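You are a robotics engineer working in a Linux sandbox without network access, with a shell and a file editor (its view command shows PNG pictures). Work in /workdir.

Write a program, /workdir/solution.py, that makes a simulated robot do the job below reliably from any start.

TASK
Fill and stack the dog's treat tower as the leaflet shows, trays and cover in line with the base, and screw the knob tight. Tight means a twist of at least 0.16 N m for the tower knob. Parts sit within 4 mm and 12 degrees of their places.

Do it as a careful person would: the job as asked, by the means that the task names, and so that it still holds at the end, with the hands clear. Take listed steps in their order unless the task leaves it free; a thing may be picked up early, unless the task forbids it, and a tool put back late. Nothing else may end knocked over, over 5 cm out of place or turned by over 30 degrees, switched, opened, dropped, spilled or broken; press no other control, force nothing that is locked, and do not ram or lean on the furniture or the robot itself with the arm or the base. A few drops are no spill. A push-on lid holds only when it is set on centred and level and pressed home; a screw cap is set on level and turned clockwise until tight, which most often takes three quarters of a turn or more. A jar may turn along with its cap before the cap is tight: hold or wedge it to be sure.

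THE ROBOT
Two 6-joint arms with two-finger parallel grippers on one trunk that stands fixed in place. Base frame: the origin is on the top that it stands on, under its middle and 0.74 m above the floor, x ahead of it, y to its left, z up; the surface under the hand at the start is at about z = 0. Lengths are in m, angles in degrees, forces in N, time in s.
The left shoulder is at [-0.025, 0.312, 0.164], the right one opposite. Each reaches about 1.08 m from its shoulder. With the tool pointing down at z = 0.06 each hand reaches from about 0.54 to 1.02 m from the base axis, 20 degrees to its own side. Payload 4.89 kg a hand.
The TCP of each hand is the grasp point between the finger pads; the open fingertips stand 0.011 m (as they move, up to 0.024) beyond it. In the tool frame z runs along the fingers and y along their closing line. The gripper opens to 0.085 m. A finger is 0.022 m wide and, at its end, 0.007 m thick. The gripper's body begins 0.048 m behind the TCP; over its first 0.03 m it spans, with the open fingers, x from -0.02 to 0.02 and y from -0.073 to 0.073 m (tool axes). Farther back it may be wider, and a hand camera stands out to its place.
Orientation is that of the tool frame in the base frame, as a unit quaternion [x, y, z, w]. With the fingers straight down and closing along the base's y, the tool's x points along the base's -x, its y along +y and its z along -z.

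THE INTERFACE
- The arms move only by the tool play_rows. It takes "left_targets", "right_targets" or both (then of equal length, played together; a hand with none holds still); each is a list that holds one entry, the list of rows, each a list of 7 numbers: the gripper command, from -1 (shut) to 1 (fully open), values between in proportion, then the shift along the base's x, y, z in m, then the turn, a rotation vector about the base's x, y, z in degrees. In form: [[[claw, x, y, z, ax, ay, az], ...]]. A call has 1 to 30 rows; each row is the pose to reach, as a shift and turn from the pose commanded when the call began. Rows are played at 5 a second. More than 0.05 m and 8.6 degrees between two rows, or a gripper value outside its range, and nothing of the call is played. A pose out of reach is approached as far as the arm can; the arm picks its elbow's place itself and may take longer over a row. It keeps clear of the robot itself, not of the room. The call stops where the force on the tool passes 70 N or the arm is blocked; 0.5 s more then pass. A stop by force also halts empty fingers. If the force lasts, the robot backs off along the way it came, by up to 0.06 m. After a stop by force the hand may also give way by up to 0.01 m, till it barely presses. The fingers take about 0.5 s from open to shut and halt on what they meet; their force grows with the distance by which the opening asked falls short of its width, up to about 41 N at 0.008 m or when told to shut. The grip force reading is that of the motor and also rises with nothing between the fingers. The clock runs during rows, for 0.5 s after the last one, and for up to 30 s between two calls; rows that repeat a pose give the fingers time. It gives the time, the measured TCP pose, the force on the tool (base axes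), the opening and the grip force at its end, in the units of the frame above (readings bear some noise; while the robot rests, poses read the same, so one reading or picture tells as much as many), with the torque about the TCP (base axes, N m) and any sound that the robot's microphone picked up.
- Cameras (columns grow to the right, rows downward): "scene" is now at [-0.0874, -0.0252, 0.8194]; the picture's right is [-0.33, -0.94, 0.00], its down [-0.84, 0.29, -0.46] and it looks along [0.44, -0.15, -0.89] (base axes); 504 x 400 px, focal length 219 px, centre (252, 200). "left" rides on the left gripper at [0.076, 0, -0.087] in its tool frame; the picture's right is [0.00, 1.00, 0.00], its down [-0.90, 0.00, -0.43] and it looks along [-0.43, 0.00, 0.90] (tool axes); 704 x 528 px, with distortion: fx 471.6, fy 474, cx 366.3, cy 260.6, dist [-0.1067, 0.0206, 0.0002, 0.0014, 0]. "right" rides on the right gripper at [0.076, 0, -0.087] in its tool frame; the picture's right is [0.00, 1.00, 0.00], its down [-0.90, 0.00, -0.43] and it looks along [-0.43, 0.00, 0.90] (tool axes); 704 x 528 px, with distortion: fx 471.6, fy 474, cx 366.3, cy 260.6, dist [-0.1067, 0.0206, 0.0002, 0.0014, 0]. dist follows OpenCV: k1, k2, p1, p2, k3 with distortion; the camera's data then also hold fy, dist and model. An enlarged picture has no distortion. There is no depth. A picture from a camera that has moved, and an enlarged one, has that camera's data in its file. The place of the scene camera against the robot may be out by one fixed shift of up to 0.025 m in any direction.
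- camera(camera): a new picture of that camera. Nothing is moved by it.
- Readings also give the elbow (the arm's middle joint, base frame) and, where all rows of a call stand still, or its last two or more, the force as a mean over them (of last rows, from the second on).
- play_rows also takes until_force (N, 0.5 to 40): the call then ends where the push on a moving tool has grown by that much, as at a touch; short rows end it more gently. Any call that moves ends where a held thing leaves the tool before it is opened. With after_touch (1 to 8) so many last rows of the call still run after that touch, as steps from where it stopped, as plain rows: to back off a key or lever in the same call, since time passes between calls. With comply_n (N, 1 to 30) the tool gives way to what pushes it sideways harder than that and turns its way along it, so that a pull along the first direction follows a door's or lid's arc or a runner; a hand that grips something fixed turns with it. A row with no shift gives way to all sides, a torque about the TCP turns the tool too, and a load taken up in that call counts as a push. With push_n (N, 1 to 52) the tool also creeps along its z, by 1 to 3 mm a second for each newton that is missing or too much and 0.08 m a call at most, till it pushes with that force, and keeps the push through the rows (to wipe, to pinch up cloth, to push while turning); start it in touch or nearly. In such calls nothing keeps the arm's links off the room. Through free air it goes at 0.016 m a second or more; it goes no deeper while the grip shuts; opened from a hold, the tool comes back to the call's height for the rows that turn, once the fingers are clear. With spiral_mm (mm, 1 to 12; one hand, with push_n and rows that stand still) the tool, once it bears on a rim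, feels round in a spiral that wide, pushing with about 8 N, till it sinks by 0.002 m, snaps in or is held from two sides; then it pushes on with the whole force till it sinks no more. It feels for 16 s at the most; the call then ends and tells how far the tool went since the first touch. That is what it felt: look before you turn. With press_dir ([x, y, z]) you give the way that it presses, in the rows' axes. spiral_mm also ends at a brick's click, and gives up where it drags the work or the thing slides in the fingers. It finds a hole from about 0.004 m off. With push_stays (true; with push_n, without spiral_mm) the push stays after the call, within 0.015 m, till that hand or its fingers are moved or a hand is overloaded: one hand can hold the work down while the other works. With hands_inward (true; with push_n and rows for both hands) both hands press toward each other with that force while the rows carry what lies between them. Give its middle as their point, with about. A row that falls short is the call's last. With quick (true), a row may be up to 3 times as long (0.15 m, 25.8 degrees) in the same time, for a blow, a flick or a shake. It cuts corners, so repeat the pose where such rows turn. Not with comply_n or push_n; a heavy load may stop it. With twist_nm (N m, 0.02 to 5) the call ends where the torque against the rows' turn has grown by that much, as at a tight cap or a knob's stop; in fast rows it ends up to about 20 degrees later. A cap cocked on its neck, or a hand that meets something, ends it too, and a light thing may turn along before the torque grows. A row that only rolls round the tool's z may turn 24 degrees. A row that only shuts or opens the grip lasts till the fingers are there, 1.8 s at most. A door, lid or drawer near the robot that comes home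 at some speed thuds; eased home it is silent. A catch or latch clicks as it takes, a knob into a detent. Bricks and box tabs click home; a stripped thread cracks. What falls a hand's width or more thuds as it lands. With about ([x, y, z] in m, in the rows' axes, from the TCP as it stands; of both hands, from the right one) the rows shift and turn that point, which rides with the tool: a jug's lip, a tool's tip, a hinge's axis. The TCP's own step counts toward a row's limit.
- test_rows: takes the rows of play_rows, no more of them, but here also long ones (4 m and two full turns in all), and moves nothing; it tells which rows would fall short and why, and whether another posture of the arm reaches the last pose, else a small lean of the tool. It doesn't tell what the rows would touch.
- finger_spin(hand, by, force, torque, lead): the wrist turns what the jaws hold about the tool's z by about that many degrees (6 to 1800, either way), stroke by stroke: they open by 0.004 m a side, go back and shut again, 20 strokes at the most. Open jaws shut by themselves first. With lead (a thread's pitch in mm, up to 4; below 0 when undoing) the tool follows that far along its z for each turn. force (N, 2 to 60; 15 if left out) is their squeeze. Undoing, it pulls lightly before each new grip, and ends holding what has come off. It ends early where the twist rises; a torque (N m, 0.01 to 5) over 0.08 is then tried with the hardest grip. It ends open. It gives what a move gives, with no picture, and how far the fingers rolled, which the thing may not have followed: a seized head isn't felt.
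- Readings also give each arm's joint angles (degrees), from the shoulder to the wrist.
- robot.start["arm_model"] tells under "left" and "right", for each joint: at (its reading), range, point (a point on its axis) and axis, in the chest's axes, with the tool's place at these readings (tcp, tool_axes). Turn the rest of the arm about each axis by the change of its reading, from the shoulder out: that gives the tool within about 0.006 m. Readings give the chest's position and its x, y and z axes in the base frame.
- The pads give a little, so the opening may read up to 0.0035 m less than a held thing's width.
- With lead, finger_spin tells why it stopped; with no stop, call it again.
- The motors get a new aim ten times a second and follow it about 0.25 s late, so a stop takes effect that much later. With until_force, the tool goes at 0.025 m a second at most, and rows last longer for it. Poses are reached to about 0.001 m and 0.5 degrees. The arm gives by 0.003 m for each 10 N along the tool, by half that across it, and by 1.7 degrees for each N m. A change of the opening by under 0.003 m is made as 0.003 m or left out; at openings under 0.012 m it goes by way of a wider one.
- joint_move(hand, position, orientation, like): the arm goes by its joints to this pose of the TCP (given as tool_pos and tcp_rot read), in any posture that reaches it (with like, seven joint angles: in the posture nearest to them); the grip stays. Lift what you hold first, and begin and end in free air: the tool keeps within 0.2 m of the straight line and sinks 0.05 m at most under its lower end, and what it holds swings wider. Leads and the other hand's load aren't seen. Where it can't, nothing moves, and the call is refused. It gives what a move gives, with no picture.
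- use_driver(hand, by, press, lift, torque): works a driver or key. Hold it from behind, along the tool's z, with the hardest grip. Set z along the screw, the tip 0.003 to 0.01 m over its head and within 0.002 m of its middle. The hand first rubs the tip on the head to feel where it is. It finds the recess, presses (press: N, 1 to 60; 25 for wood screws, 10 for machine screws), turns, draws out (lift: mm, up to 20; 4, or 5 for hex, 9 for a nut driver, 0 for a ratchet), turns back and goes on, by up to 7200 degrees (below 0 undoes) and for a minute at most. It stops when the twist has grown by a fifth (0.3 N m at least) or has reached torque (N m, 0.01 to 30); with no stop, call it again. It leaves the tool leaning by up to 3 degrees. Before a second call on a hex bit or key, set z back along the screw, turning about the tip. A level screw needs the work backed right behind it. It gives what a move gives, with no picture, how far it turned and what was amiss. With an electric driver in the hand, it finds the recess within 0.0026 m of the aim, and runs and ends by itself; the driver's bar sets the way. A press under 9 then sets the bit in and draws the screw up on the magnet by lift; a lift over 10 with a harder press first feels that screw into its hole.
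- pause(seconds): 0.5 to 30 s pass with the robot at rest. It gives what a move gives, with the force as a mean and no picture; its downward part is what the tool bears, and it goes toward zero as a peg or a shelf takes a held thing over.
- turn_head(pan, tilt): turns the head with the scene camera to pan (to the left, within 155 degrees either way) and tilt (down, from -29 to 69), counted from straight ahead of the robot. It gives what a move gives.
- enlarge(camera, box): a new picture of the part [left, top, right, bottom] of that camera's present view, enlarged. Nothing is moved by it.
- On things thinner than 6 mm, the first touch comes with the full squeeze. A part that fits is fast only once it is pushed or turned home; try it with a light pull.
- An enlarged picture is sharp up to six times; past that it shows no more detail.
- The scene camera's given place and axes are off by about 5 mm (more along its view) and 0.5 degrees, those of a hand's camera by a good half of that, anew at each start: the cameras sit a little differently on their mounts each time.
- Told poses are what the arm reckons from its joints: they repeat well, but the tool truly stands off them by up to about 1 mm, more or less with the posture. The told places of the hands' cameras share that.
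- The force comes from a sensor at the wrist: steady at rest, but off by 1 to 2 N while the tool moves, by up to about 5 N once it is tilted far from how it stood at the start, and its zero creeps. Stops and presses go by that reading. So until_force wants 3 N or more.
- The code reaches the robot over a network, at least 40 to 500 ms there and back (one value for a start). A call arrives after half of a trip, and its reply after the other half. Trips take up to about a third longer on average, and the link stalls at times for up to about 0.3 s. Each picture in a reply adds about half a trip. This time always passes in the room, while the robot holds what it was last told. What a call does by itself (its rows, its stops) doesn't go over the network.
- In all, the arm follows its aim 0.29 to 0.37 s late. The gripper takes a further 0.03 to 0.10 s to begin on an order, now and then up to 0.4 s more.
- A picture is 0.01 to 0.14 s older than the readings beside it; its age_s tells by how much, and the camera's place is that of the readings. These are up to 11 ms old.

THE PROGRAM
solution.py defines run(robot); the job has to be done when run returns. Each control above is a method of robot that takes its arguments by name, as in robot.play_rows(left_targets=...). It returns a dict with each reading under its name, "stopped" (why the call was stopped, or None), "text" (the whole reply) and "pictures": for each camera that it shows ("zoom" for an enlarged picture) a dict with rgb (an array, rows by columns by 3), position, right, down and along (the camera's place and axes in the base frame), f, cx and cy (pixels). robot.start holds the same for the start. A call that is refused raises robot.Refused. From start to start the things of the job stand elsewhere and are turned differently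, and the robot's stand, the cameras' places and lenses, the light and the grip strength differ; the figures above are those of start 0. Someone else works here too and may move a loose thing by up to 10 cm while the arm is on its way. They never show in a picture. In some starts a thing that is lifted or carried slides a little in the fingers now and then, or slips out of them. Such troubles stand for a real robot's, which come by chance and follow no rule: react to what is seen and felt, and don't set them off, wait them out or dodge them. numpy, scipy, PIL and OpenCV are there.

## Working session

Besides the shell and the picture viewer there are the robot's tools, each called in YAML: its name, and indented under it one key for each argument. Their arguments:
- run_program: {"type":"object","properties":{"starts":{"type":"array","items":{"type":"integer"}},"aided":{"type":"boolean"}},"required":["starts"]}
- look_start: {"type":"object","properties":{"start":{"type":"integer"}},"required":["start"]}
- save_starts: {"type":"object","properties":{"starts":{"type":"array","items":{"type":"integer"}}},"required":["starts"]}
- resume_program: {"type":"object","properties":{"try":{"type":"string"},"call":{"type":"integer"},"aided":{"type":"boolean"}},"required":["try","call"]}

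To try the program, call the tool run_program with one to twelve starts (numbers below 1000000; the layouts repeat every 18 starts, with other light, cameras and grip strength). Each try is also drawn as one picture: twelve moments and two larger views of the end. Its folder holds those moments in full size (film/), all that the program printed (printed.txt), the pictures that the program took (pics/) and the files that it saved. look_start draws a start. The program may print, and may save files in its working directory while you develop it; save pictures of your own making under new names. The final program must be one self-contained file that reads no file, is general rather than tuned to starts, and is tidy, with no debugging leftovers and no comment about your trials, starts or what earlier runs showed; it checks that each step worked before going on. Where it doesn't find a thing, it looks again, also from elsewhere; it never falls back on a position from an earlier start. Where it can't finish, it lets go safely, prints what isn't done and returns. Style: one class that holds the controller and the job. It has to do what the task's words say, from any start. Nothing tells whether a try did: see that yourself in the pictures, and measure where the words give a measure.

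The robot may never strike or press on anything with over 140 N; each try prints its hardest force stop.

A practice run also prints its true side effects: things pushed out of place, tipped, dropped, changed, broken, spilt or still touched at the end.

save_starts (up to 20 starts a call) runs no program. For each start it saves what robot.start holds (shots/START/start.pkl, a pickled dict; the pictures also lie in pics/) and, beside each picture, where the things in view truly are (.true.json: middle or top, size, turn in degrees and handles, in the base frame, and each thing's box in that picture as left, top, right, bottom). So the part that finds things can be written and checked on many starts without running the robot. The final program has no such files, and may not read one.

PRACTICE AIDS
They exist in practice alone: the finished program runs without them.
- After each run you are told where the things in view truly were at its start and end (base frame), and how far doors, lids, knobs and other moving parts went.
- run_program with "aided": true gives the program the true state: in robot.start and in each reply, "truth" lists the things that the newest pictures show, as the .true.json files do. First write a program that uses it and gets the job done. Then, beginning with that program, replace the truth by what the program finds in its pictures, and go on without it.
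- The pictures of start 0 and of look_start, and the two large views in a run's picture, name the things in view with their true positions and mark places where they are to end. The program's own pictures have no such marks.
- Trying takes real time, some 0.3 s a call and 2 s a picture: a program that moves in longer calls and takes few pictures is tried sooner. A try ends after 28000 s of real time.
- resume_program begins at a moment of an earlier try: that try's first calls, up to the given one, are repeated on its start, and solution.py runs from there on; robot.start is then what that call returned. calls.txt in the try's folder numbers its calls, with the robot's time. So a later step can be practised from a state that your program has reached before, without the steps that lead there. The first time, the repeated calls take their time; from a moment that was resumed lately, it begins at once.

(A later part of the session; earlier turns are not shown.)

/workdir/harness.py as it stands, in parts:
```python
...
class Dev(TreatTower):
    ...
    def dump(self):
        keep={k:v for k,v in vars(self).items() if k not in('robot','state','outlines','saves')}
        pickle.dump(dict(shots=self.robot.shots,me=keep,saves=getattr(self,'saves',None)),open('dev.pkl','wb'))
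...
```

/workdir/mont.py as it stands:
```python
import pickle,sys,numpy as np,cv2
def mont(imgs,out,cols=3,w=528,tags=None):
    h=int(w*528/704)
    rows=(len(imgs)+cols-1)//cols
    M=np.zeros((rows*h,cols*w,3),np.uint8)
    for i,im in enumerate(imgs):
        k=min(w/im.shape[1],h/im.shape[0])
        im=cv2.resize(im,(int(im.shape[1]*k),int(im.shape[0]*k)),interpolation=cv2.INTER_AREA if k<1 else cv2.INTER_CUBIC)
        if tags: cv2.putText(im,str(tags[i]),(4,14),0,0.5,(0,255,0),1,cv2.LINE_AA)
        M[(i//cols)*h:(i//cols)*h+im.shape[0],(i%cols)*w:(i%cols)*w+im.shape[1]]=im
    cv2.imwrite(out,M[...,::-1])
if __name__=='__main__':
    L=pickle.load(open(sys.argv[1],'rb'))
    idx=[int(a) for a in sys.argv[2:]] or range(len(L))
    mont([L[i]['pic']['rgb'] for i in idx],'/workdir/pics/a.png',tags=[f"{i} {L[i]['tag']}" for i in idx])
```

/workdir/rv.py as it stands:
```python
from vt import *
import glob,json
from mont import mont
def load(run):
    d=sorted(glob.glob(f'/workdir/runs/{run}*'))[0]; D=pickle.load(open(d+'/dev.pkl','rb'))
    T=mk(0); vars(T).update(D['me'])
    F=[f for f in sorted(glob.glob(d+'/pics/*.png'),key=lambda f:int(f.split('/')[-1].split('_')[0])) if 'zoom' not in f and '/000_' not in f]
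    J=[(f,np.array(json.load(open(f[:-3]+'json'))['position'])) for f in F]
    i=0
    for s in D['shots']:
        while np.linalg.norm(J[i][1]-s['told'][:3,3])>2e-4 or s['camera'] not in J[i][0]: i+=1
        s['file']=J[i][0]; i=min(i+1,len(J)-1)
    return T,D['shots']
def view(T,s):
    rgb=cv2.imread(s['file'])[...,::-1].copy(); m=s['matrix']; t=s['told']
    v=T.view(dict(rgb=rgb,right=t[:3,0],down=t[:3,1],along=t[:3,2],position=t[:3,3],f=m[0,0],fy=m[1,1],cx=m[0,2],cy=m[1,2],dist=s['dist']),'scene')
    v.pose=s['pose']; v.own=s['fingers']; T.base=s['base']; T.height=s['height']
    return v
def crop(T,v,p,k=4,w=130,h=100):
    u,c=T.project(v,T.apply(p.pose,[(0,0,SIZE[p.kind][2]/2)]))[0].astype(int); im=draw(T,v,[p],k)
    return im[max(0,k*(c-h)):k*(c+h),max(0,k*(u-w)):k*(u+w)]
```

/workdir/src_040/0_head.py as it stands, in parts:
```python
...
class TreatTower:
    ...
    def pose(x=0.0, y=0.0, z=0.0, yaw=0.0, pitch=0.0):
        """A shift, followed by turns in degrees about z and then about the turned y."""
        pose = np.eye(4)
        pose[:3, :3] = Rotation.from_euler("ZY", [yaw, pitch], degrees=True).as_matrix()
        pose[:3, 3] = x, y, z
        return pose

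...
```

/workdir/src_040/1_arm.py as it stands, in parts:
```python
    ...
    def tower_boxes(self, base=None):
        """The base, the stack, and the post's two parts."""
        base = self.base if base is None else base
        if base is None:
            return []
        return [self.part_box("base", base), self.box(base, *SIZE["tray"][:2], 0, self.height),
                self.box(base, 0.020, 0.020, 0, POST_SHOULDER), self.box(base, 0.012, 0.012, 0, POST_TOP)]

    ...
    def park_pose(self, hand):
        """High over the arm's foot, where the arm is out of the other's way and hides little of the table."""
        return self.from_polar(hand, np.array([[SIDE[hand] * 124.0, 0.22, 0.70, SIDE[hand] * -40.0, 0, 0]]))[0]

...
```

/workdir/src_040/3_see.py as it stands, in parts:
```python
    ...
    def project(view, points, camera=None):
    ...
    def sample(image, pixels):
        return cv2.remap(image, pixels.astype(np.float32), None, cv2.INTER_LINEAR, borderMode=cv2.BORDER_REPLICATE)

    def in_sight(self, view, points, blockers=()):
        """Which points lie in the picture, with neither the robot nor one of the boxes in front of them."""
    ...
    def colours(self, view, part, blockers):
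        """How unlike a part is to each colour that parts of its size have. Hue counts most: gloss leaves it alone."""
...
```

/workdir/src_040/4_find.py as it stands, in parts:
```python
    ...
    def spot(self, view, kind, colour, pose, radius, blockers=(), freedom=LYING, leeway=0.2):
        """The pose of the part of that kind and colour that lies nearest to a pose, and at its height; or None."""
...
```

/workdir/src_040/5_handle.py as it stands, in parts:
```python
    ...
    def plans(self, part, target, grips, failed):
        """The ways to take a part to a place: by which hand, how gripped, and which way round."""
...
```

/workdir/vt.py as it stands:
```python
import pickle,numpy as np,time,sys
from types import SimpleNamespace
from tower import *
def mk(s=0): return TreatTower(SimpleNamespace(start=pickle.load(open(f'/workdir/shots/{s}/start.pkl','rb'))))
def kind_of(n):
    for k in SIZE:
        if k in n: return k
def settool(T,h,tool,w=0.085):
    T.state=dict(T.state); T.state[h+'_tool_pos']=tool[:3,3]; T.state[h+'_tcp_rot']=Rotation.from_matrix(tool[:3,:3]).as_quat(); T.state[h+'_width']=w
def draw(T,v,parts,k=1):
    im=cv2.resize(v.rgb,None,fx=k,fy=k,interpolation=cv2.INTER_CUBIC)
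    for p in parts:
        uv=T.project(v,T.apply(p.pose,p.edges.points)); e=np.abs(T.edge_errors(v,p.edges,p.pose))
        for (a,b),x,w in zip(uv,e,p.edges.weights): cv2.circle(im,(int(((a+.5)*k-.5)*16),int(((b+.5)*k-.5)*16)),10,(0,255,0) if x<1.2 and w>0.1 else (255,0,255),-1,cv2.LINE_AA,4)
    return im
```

View /workdir/runs/041_start1033/film.png

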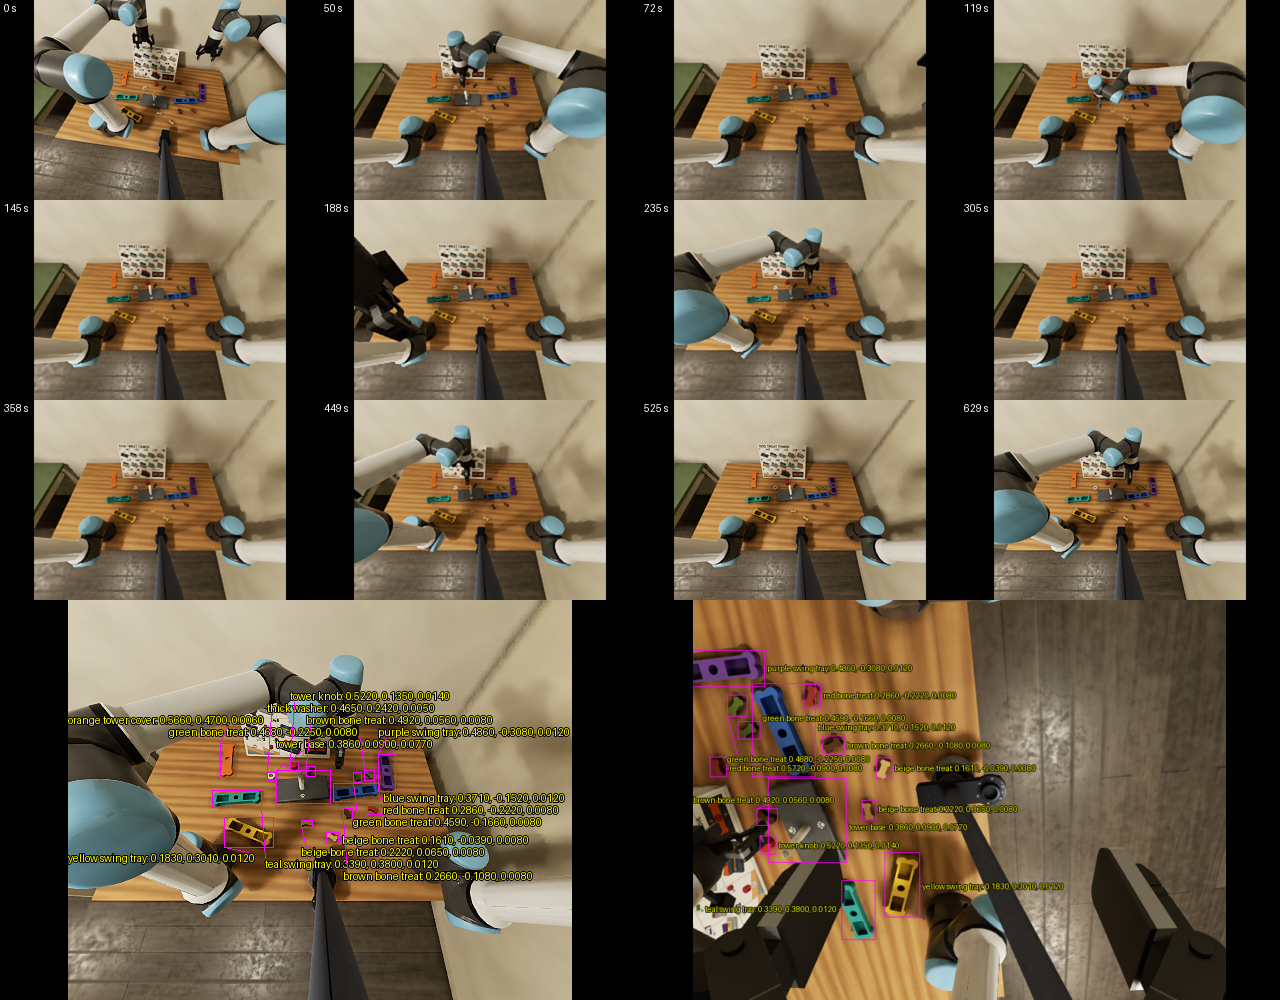

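```bash
cd /workdir && grep -E "^(108|137|138|139) " runs/041_start1033/log.txt | cut -c1-130 | head -24; cat > n7.py <<'E'
from rv import *
T,S=load('041_start1033')
print(T.base[:3,3],T.yaw(T.base),T.height,[(p.kind,p.colour) for p in T.loose])
ims=[];lab=[]
for s in S:
    if 108<s['n']<=116:
        v=view(T,s); t=[t for t in s['truth'] if 'blue' in t['name']]
        print(s['n'],s['camera'],s['tool'][:3,3].round(3),bool(t))
        if t:
            t=t[0]; P=T.pose(*t['centre'][:2],0,t['yaw']); f=T.fit([v],'tray',P,.003,LYING,T.tower_boxes()); print('  ',f and (f.score,f.share,T.colours(v,f,T.tower_boxes())))
            g=T.spot(v,'tray','blue',T.pose(*s['tool'][:2,3],0,T.yaw(T.base)),.15,T.tower_boxes(),LYING,.04); print('  ',g is not None and (g[:3,3],T.yaw(g)))
        ims.append(v.rgb); lab.append(str(s['n']))
mont(ims,'/workdir/pics/a.png',2,600,lab)
part=SimpleNamespace(kind='tray',colour='blue',pose=T.pose(.371,-.152,0,-82))
T.rest={h:T.park_pose(h) for h in SIDE}
T.loose=[p for p in T.loose if p.colour!='blue']
P=T.plans(part,T.base@T.todo[0].place,GRIPS['tray'],[]); print(len(P))
E
python3 n7.py
```

```text
108 190s c85 SNAP blue tray
137 250s c113   loose tray yellow 1.00 1.00 True | err [-0.9 -1.3 -0.5] -0.3
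137 250s c113   loose tray teal 1.00 1.00 True | err [-1.  -0.9 -0.5] -0.4
137 250s c113   loose cover orange 0.99 1.00 True | err [-0.5 -0.2  0. ] 0.1
137 250s c113   loose tray purple 1.00 0.92 True | err [-1.  -1.5 -0.5] 0.1
137 250s c113   loose treat beige 0.94 1.00 True | err [-1.4 -1.1 -0. ] 0.4
137 250s c113   loose treat red 0.94 1.00 True | err [-1.1 -0.8 -0. ] -0.1
137 250s c113   loose treat beige 0.93 1.00 True | err [-1.6 -1.1 -0. ] 0.0
137 250s c113   loose treat brown 0.92 1.00 True | err [-0.8 -0.8  0. ] 0.3
137 250s c113   loose cover orange 0.60 1.00 False | err [  8.2 244.3   0. ] 81.2
137 250s c113   loose cover orange 0.60 1.00 False | err [-355.9  244.2   -0. ] 82.2
137 250s c113   loose cover orange 0.59 0.82 False | err [ 202.  -889.9    0. ] 79.6
137 250s c113   loose treat beige 0.58 1.00 False | err [256.  339.4  -0. ] -82.4
137 250s c113   loose treat brown 0.61 0.49 True | err [ 17.8 -45.5  -0. ] -43.2
137 250s c113   loose washer white 0.60 0.44 True | err [-139.   -53.2    0. ] 0.0
[0.38547883 0.08965474 0.        ] -84.22992323795539 0.047 [('tray', 'teal'), ('tray', 'yellow'), ('cover', 'orange'), ('tray', 'purple'), ('treat', 'beige'), ('treat', 'red'), ('treat', 'beige'), ('treat', 'brown')]
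110 left [0.385 0.09  0.27 ] True
   (np.float64(0.8973509933774835), np.float64(1.0), {'orange': np.float64(1.5203063584737704), 'blue': np.float64(0.06839484474778633), 'yellow': np.float64(1.5256477276066966), 'purple': np.float64(0.6759543441923669), 'teal': np.float64(0.6102696258784264)})
   False
112 left [0.365 0.148 0.27 ] True
   (np.float64(0.8846776855146047), np.float64(0.9842767295597484), {'orange': np.float64(1.5195727282615017), 'blue': np.float64(0.040650245820102036), 'yellow': np.float64(1.5228478821382179), 'purple': np.float64(0.6845422154001531), 'teal': np.float64(0.6003063315302799)})
   False
114 left [ 0.365 -0.05   0.269] True
   (np.float64(0.9693875681468398), np.float64(1.0), {'orange': np.float64(1.5206117021746322), 'blue': np.float64(0.05042758263496117), 'yellow': np.float64(1.5231982764694962), 'purple': np.float64(0.6865028193554927), 'teal': np.float64(0.5980927063099166)})
   (array([ 3.70519285e-01, -1.51457967e-01,  6.70368378e-06]), -81.63343899741623)
115 left [ 0.365 -0.05   0.269] True
   (np.float64(0.9723301073080945), np.float64(1.0), {'orange': np.float64(1.517964681519949), 'blue': np.float64(0.04685451882738124), 'yellow': np.float64(1.5213978003135495), 'purple': np.float64(0.682563586768923), 'teal': np.float64(0.600573292490317)})
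   (array([ 3.70511719e-01, -1.51429308e-01,  6.48332734e-06]), -81.63560209953768)
0
```

```bash
cd /workdir
cat > lf2.py <<'E'
from rv import *
import sys
from multiprocessing import Pool
cell=.005; xs,ys=np.arange(-0.3,1.2,cell),np.arange(-1.2,1.2,cell)
def bare_of(T,view):
    plane=np.stack(np.broadcast_arrays(xs[:,None],ys,0.0),-1)
    tone=T.sample(view.tone,T.project(view,plane)); hue=tone-tone.mean(2,keepdims=True)
    usual=np.median(hue[(xs>0.15)&(xs<0.5)][:,np.abs(ys)<0.3],(0,1))
    return (np.linalg.norm(hue-usual,axis=2)<0.3*np.linalg.norm(usual))&T.in_sight(view,plane)
def one(d):
    run=d.split('/')[-2]
    try: T,S=load(run)
    except Exception as e: return []
    L=[t for s in S if s['truth'] for t in s['truth'] if 'leaflet' in t['name']]
    sc=[s for s in S if s['camera']=='scene']
    if not L or not sc: return []
    return [(run,s['n'],bare_of(T,view(T,s)),L[0]) for s in (sc[:1]+sc[2:][-1:])]
if __name__=='__main__':
    ds=sorted(sum((glob.glob(f'/workdir/runs/{r}*/dev.pkl') for r in sys.argv[1:]),[]))
    rows=sum(Pool(2).map(one,ds),[]); pickle.dump(rows,open('bare.pkl','wb')); print(len(rows))
E
python3 lf2.py 023 025 027 028 030 035 036 037 038 039 041; python3 - <<'E'
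from rv import *
R=pickle.load(open('bare.pkl','rb')); R2=[r for r in R if '1033' in r[0]]+R[::40][:4]
T,S=load('041_start1033'); print(T.leaflet[:3,3],T.yaw(T.leaflet),R2[0][3])
mont([cv2.cvtColor((r[2][::-1,::-1]*255).astype(np.uint8)[:,60:420],cv2.COLOR_GRAY2RGB) for r in R2],'/workdir/pics/a.png',3,460,[r[0] for r in R2])
E
```

```text
132
[ 0.335 -0.01   0.   ] -89.00000000000001 {'name': 'leaflet', 'centre': [0.609, 0.0, 0.133], 'size': [0.42, 0.193, 0.265], 'yaw': -90.0, 'tilt': 0, 'foot_top_z': [0.0, 0.265]}
```

View /workdir/pics/a.png

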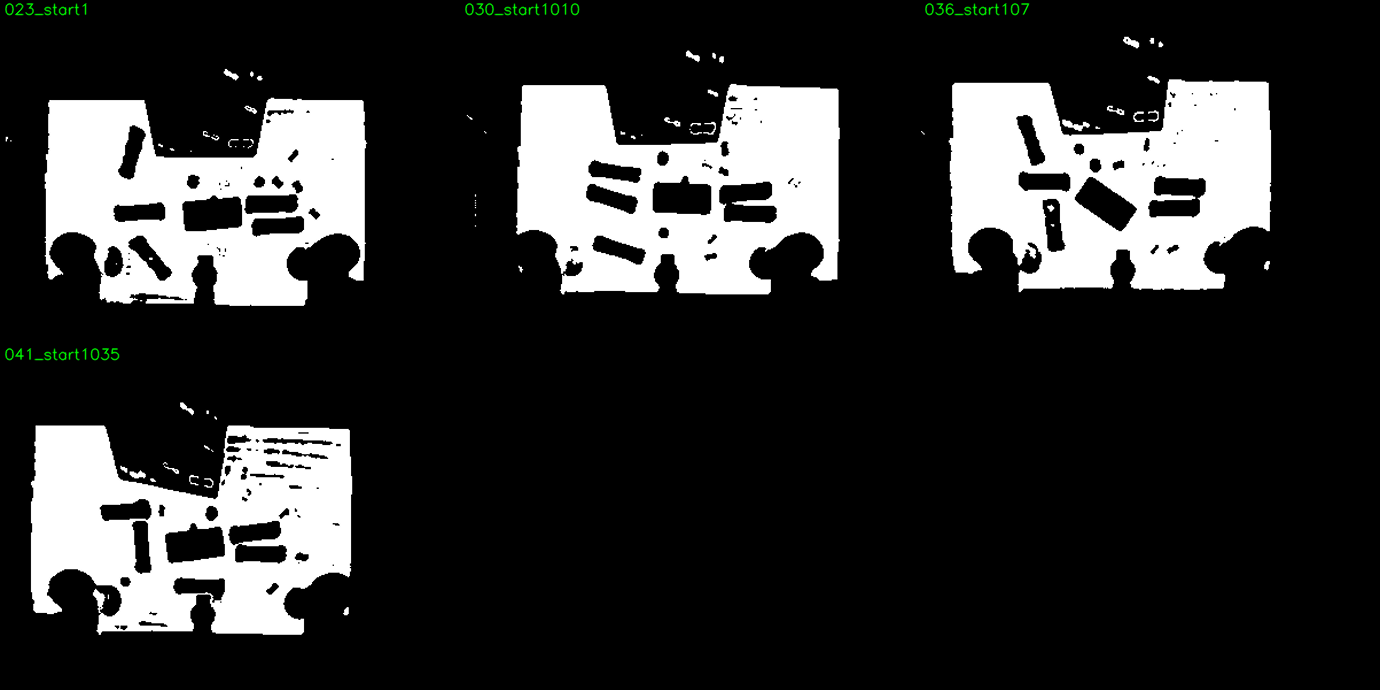

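```bash
cd /workdir && cat > lf3.py <<'E'
from lf2 import *
R=pickle.load(open('bare.pkl','rb'))
T,S=load('041_start1033'); L=[r[3] for r in R if int(r[0].split('start')[1])%18==1033%18][0]
R=[('041_start1033',s['n'],bare_of(T,view(T,s)),L) for s in S if s['camera']=='scene'][:3]+R
grid=np.stack(np.meshgrid(*[np.arange(-0.3,0.301,cell)]*2,indexing='ij'),-1); half=.21
def stencils(deep):
    out=[]
    for yaw in range(-135,-44,2):
        along,back=np.moveaxis(grid@T.pose(yaw=yaw)[:2,:2],-1,0)
        card=(np.abs(along)<half)&(back>0)&(back<0.04)
        far=(np.abs(along)<half-.03)&(back>0.04)&(back<0.2)
        front=(np.abs(along)<half)&(back<0)&(back>-0.03)
        sides=(np.abs(np.abs(along)-half-0.035)<0.025)&(back>0)&(back<0.04)
        out.append((yaw,(front/front.sum()+sides/sides.sum())/2-card/card.sum()-deep*far/far.sum()))
    return out
def f(a):
    r,deep=a; L=r[3]; foot=T.pose(*L['centre'][:2],0,L['yaw'])@T.pose(y=-.0965)
    M=np.array([cv2.filter2D(r[2].astype(np.float32),-1,s) for y,s in ST[deep]])
    k,i,j=np.unravel_index(M.argmax(),M.shape); e=(np.linalg.inv(foot)@T.pose(xs[i],ys[j],0,ST[deep][k][0]))
    far=np.hypot(xs[:,None]-foot[0,3],ys-foot[1,3])>.12
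    return r[0],M.max(0)[~far].max(),M.max(0)[far].max(),e[0,3],e[1,3],T.yaw(e)
ST={d:stencils(d) for d in(0,1)}
for d in(0,1):
    o=Pool(2).map(f,[(r,d) for r in R]); a=np.array([x[1:] for x in o])
    print(d,'true',np.percentile(a[:,0],[0,5,50]).round(2),'false',np.percentile(a[:,1],[50,95,100]).round(2),'margin',np.sort(a[:,0]-a[:,1])[:6].round(2))
    print('   err',np.percentile(a[:,2:],[0,2,50,98,100],axis=0).T.round(3).tolist())
E
python3 lf3.py
```

```text
0 true [0.31 0.81 0.9 ] false [0.63 0.73 0.78] margin [-0.47 -0.01  0.02  0.08  0.09  0.11]
   err [[-0.36, -0.024, -0.003, 0.015, 0.189], [-0.24, -0.016, 0.003, 0.03, 0.036], [-11.0, -1.32, -0.0, 2.0, 3.0]]
1 true [-0.03  0.76  0.86] false [0.55 0.62 0.75] margin [-0.78  0.09  0.13  0.13  0.14  0.14]
   err [[-0.365, -0.023, -0.003, 0.011, 0.017], [-0.187, -0.009, 0.003, 0.033, 0.036], [-11.0, -1.32, -0.0, 1.32, 2.0]]
```

```bash
cd /workdir; wc -l src/*.py; cat lf3.py; cat lf2.py
```

```text
  163 src/0_head.py
  211 src/1_arm.py
  106 src/2_move.py
  258 src/3_see.py
  241 src/4_find.py
  331 src/5_handle.py
  190 src/6_job.py
 1500 total
from lf2 import *
R=pickle.load(open('bare.pkl','rb'))
T,S=load('041_start1033'); L=[r[3] for r in R if int(r[0].split('start')[1])%18==1033%18][0]
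R=[('041_start1033',s['n'],bare_of(T,view(T,s)),L) for s in S if s['camera']=='scene'][:3]+R
grid=np.stack(np.meshgrid(*[np.arange(-0.3,0.301,cell)]*2,indexing='ij'),-1); half=.21
def stencils(deep):
    out=[]
    for yaw in range(-135,-44,2):
        along,back=np.moveaxis(grid@T.pose(yaw=yaw)[:2,:2],-1,0)
        card=(np.abs(along)<half)&(back>0)&(back<0.04)
        far=(np.abs(along)<half-.03)&(back>0.04)&(back<0.2)
        front=(np.abs(along)<half)&(back<0)&(back>-0.03)
        sides=(np.abs(np.abs(along)-half-0.035)<0.025)&(back>0)&(back<0.04)
        out.append((yaw,(front/front.sum()+sides/sides.sum())/2-card/card.sum()-deep*far/far.sum()))
    return out
def f(a):
    r,deep=a; L=r[3]; foot=T.pose(*L['centre'][:2],0,L['yaw'])@T.pose(y=-.0965)
    M=np.array([cv2.filter2D(r[2].astype(np.float32),-1,s) for y,s in ST[deep]])
    k,i,j=np.unravel_index(M.argmax(),M.shape); e=(np.linalg.inv(foot)@T.pose(xs[i],ys[j],0,ST[deep][k][0]))
    far=np.hypot(xs[:,None]-foot[0,3],ys-foot[1,3])>.12
    return r[0],M.max(0)[~far].max(),M.max(0)[far].max(),e[0,3],e[1,3],T.yaw(e)
ST={d:stencils(d) for d in(0,1)}
for d in(0,1):
    o=Pool(2).map(f,[(r,d) for r in R]); a=np.array([x[1:] for x in o])
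    print(d,'true',np.percentile(a[:,0],[0,5,50]).round(2),'false',np.percentile(a[:,1],[50,95,100]).round(2),'margin',np.sort(a[:,0]-a[:,1])[:6].round(2))
    print('   err',np.percentile(a[:,2:],[0,2,50,98,100],axis=0).T.round(3).tolist())
from rv import *
import sys
from multiprocessing import Pool
cell=.005; xs,ys=np.arange(-0.3,1.2,cell),np.arange(-1.2,1.2,cell)
def bare_of(T,view):
    plane=np.stack(np.broadcast_arrays(xs[:,None],ys,0.0),-1)
    tone=T.sample(view.tone,T.project(view,plane)); hue=tone-tone.mean(2,keepdims=True)
    usual=np.median(hue[(xs>0.15)&(xs<0.5)][:,np.abs(ys)<0.3],(0,1))
    return (np.linalg.norm(hue-usual,axis=2)<0.3*np.linalg.norm(usual))&T.in_sight(view,plane)
def one(d):
    run=d.split('/')[-2]
    try: T,S=load(run)
    except Exception as e: return []
    L=[t for s in S if s['truth'] for t in s['truth'] if 'leaflet' in t['name']]
    sc=[s for s in S if s['camera']=='scene']
    if not L or not sc: return []
    return [(run,s['n'],bare_of(T,view(T,s)),L[0]) for s in (sc[:1]+sc[2:][-1:])]
if __name__=='__main__':
    ds=sorted(sum((glob.glob(f'/workdir/runs/{r}*/dev.pkl') for r in sys.argv[1:]),[]))
    rows=sum(Pool(2).map(one,ds),[]); pickle.dump(rows,open('bare.pkl','wb')); print(len(rows))
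```

```bash
cd /workdir; cat src/4_find.py
```

```text
    # ---------------------------------------------------------------- finding things

    def map_room(self, view):
        """Finds the table's edges and the leaflet, in a picture that shows the whole table."""
        cell = 0.005
        xs, ys = np.arange(-0.3, 1.2, cell), np.arange(-1.2, 1.2, cell)
        plane = np.stack(np.broadcast_arrays(xs[:, None], ys, 0.0), -1)
        tone = self.sample(view.tone, self.project(view, plane))
        hue = tone - tone.mean(2, keepdims=True)
        usual = np.median(hue[(xs > 0.15) & (xs < 0.5)][:, np.abs(ys) < 0.3], (0, 1))
        bare = np.linalg.norm(hue - usual, axis=2) < 0.3 * np.linalg.norm(usual)
        bare &= self.in_sight(view, plane)
        for axis, (places, shares) in enumerate(((xs, bare[:, np.abs(ys) < 0.5].mean(1)),
                                                 (ys, bare[(xs > 0.25) & (xs < 0.7)].mean(0)))):
            total, middle = np.cumsum(shares - 0.25), np.searchsorted(places, (0.3, 0.0)[axis])
            self.table[:, axis] = places[total[:middle].argmin()], places[middle + total[middle:].argmax()]

        half = SIZE["leaflet"][0] / 2
        grid = np.stack(np.meshgrid(*[np.arange(-0.28, 0.281, cell)] * 2, indexing="ij"), -1)
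        best = 0.5
        for yaw in range(-135, -44, 2):
            along, back = np.moveaxis(grid @ self.pose(yaw=yaw)[:2, :2], -1, 0)
            card = (np.abs(along) < half) & (back > 0) & (back < 0.04)
            front = (np.abs(along) < half) & (back < 0) & (back > -0.03)
            sides = (np.abs(np.abs(along) - half - 0.035) < 0.025) & (back > 0) & (back < 0.04)
            stencil = (front / front.sum() + sides / sides.sum()) / 2 - card / card.sum()
            scores = cv2.filter2D(bare.astype(np.float32), -1, stencil)
            i, j = np.unravel_index(scores.argmax(), scores.shape)
            if scores[i, j] > best:
                best, self.leaflet = scores[i, j], self.pose(xs[i], ys[j], 0, yaw)

    def scene_tiles(self):
        """Enlarged pictures of the table, each with the middle of the square that it shows."""
        whole = self.look("scene")
        self.map_room(whole)
        tiles = []
        for x in np.arange(0.1, self.table[1, 0], 0.26):
            for y in np.linspace(self.table[0, 1] + 0.15, self.table[1, 1] - 0.15, 5):
                corners = self.project(whole, np.array(list(product((x - 0.19, x + 0.19), (y - 0.21, y + 0.21), [0]))))
                box = np.clip([corners.min(0), corners.max(0)], 0, whole.rgb.shape[1::-1]).astype(int)
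                if np.all(box[1] - box[0] > 30):
                    picture = self.robot.enlarge(camera="scene", box=box.ravel().tolist())["pictures"]["zoom"]
                    tiles.append((self.view(picture, "scene"), np.array([x, y, 0])))
        return tiles

    def gather(self, tiles, kinds, freedom=LYING):
        """The parts of these kinds that lie on the table in the pictures, each once; the large and sure ones first."""
        seen, parts = [], []
        for (view, centre), kind in product(tiles, kinds):
            blockers = self.fixed_boxes() + ([] if kind == "base" else self.tower_boxes())
            for part in self.search([view], kind, centre, 0.15, freedom, blockers):
                unlike = self.colours(view, part, blockers)
                part.colour = min(unlike, key=unlike.get)
                if (kind, part.colour) in COLOURS and unlike[part.colour] < 0.4:
                    seen.append(part)
        for part in sorted(seen, key=lambda part: -part.score * part.share**0.3 - SIZE[part.kind][0]):
            on_table = np.all((self.table[0] < part.pose[:2, 3]) & (part.pose[:2, 3] < self.table[1]))
            if on_table and not any(self.overlap(part, other) for other in parts):
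                parts.append(part)
        return parts

    def overlap(self, a, b):
        """Whether the middle of one part lies within the other."""
        return any(np.all(np.abs((np.linalg.inv(one.pose) @ two.pose)[:2, 3]) < np.array(SIZE[one.kind][:2]) * 0.45)
                   for one, two in ((a, b), (b, a)))

    def survey(self):
        """Finds the loose parts with the scene camera, and returns its pictures."""
        self.park_both()
        self.loose, tiles = [], self.scene_tiles()
        for part in self.gather(tiles, GRIPS):
            if self.missing(part) and not self.mirage(part):
                self.loose.append(part)
            self.note("  loose", part.kind, part.colour, round(part.score, 2), round(part.share, 2), any(part is p for p in self.loose), part=(part.kind, part.pose))
        return tiles

    def missing(self, like):
        """Whether the steps to come need more such parts than are known to lie on the table."""
        return len(self.among(self.loose, like)) < len(self.among(self.todo, like))

    def mirage(self, part):
        """Whether a near look has shown that no such part lies there."""
        return any(np.linalg.norm((part.pose - other.pose)[:3, 3]) < 0.008 for other in self.among(self.absent, part))

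    @staticmethod
    def among(things, like):
        """Those of the things that have the same kind and colour."""
        return [thing for thing in things if (thing.kind, thing.colour) == (like.kind, like.colour)]

    def hovers(self, point):
        """Makes a hand ready to look down on a point from over the post's height, and returns the poses for that."""
        tools = [self.pose(*point[:2], max(point[2] + 0.12, POST_TOP + 0.06), yaw) @ DOWN for yaw in range(0, 360, 30)]
        for hand in (self.hand, self.other(self.hand)):
            clear = [tool for tool in tools if self.room_in(hand, tool, FULL_OPENING) > 0.014]
            if clear:
                self.use(hand)
                self.opening[hand] = FULL_OPENING
                return clear
        raise self.Trouble("neither hand gets over the place")

    def look_from(self, tool):
        self.travel(self.hand, tool)
        return self.look(self.hand)

    def look_down(self, point):
        """A hand camera's picture of a point, from the handiest side."""
        tools = self.hovers(point)
        now = self.to_polar(self.hand, self.tool(self.hand))
        return self.look_from(min(tools, key=lambda tool: self.polar_length(now, self.to_polar(self.hand, tool))))

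    def look_round(self, step, site):
        """Finds a step's parts near a site, however they lie, in pictures from three sides. The surest come first."""
        try:
            tools = sorted(self.hovers(site), key=lambda tool: self.joints(self.hand, tool[None]).roll[0])
            views = [self.look_from(tools[len(tools) * sixths // 6]) for sixths in (1, 3, 5)]
        except self.Trouble:
            return []
        tower, seen, parts = self.tower_boxes(), [], []
        shapes = {"treat": (("treat", 0), ("treat", 35), ("upright treat", 0)),
                  "tray": (("upturned tray", 0), ("upright tray", 0))}
        for kind, pitch in shapes.get(step.kind, ((step.kind, 0),)):
            seen += self.search(views, kind, site, 0.12, FALLEN, tower, self.height + 0.01, pitch)
        for part in sorted(seen, key=lambda part: -part.score):
            part.colour = step.colour
            if part.kind == "upturned tray" and any(self.pockets_show(view, part.pose) for view in views):
                part.kind = "tray"
            points = self.apply(part.pose, self.outlines[part.kind].points)
            support = min(points[:, 2].min(), *(self.outside(points, box).min() for box in tower + self.loose_boxes()))
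            if (abs(support) < 0.005 and sum(self.suits(view, part, step.colour, tower) for view in views) > 1
                    and not self.mirage(part) and not any(self.overlap(part, other) for other in parts)):
                parts.append(part)
        return parts

    def sweep(self, kind, colour, near, freedom=LYING):
        """Searches the table with the hand cameras, outward from a pose. Returns the part's pose."""
        xs, ys = (np.linspace(low + 0.1, high - 0.1, int((high - low) / 0.2) + 1) for low, high in self.table.T)
        places = [near] + [self.pose(x, y) for x, y in product(xs, ys)]
        for place in sorted(places, key=lambda place: self.apart(place, near)):
            try:
                view = self.look_down([*place[:2, 3], 0.15])
            except self.Trouble:
                continue
            blockers = [] if kind == "base" else self.tower_boxes()
            guess = self.pose(*place[:2, 3], 0, self.yaw(near))
            pose = self.spot(view, kind, colour, guess, 0.15, blockers, freedom, leeway=0.04)
            if pose is not None:
                return pose
        raise self.Trouble(f"the {colour} {kind} is nowhere in sight")

    def like(self, part, pose):
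        """Of the poses in which a part looks the same, the one that is turned most like the given one."""
        turn = self.yaw(pose) - self.yaw(part.pose)
        return part.pose @ self.pose(yaw=turn - self.wrap(turn, SYMMETRY[part.kind]))

    def pockets_show(self, view, pose):
        """Whether a tray in this pose lies the right way up."""
        edges = self.match_edges(view, "tray", pose, 3)
        if edges is None:
            return False
        pockets = np.all(np.abs(np.abs(edges.points[:, :2]) - (POCKET_X, 0)) < (0.03, 0.02), 1)
        return edges.weights[pockets].sum() > 0.4 * pockets.sum()

    def suits(self, view, part, colour, blockers=(), leeway=0.2):
        """Whether a part has a colour; with leeway, it may look that much more like another."""
        unlike = self.colours(view, part, blockers)
        return unlike[colour] < min(0.55, min(unlike.values()) + leeway)

    def spot(self, view, kind, colour, pose, radius, blockers=(), freedom=LYING, leeway=0.2):
        """The pose of the part of that kind and colour that lies nearest to a pose, and at its height; or None."""
        parts = self.search([view], kind, pose[:3, 3], radius, freedom, blockers)
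        near = self.fit([view], kind, pose, 0.003, freedom, blockers)
        if near is not None and near.score > FAIR_FIT:
            parts.append(near)
        best = max((part for part in parts if self.suits(view, part, colour, blockers, leeway)), default=None,
                   key=lambda part: part.score - 3 * min(self.distance(kind, self.like(part, pose), pose), 0.05))
        return best and self.like(best, pose)

    def distance(self, kind, a, b):
        """How far a part's outline goes, at the most, from one pose to another."""
        points = self.outlines[kind].points
        return np.linalg.norm(self.apply(a, points) - self.apply(b, points), axis=1).max()

    def calibrate(self, hand):
        """Finds how a hand's camera sits and how its wrist is off, from pictures of the base from all round."""
        self.use(hand)
        facing = self.joints(hand, (self.raised(self.base, 0.2) @ DOWN)[None]).heading[0]
        stands = ((0.0, 0, 0.22), (0.0, 25, 0.21), (-0.09, -10, 0.12))
        sights = []
        for index, yaw in enumerate(np.linspace(-140, 140, 8)):
            back, lean, height = stands[index % 3]
            stand = self.pose(x=back, pitch=lean) @ self.pose(z=height)
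            tool = self.pose(*self.base[:3, 3], facing + yaw) @ stand @ DOWN
            if self.room_in(hand, tool, FULL_OPENING) < 0.015:
                continue
            view = self.look_from(tool)
            base = self.spot(view, "base", "grey", self.base, 0.12, freedom=ROUGH)
            if base is None:
                continue
            if self.apart(base, self.base) > 0.02:
                raise self.Trouble("the base is not where it was seen")
            self.base = self.level(base)
            sights.append((self.match_edges(view, "base", base, 2.5), self.told(hand)))
        if len(sights) < 4:
            raise self.Trouble(f"the {hand} camera has too few pictures of the base")

        def base_pose(x):
            return self.base @ self.nudge([x[8], x[9], 0, 0, 0, x[10]])

        def errors(x):
            rows = [x[:3] / 0.002, x[3:8] / 0.0035]
            for edges, tool in sights:
                camera = self.bent(hand, tool[None], x[6:8])[0] @ np.linalg.inv(tool) @ edges.view.told @ self.nudge(x)
                rows.append(self.edge_errors(edges, base_pose(x), camera) * edges.weights * edges.main)
            return np.concatenate(rows)

        result = least_squares(errors, np.zeros(11), loss="soft_l1", f_scale=0.4, x_scale=0.001)
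        self.note("calib", hand, len(sights), result.x[:3] * 1e3, np.degrees(result.x[3:8]), np.percentile(np.abs(result.fun), 80))
        if np.percentile(np.abs(result.fun), 80) > 1.5:
            raise self.Trouble(f"the {hand} camera's pictures of the base don't agree")
        self.mount[hand], self.wrist_error[hand], self.base = self.nudge(result.x), result.x[6:8], base_pose(result.x)

    def get_bearings(self):
        """Finds the base and the parts, and takes the error out of all three cameras."""
        self.park_both()
        self.base, self.scene_shift = None, np.zeros(3)
        tiles = self.scene_tiles()
        parts = self.gather(tiles, ("base", "tray", "cover"), ROUGH)
        height = np.median([part.pose[2, 3] for part in parts] or [0])
        eye = tiles[0][0].pose[:3, 3]
        places = [eye + (part.pose[:3, 3] - eye) * (eye[2] - height) / (eye[2] - part.pose[2, 3])
                  for part in parts if part.kind == "base"]
        guess = self.pose(*places[0][:2]) if places else self.pose(*self.table.mean(0))
        self.base = self.level(self.sweep("base", "grey", guess, ROUGH))
        for hand in (self.hand, self.other(self.hand)):
            self.calibrate(hand)
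        self.scene_shift = self.base[:3, 3] - places[0] if places else np.array([0, 0, -height])
        self.note("scene", self.scene_shift * 1e3)
        bases = self.gather(self.survey(), ["base"])
        if np.linalg.norm(self.scene_shift) > 0.045 or (bases and self.apart(bases[0].pose, self.base) > 0.008):
            raise self.Trouble("the base has been moved")
```

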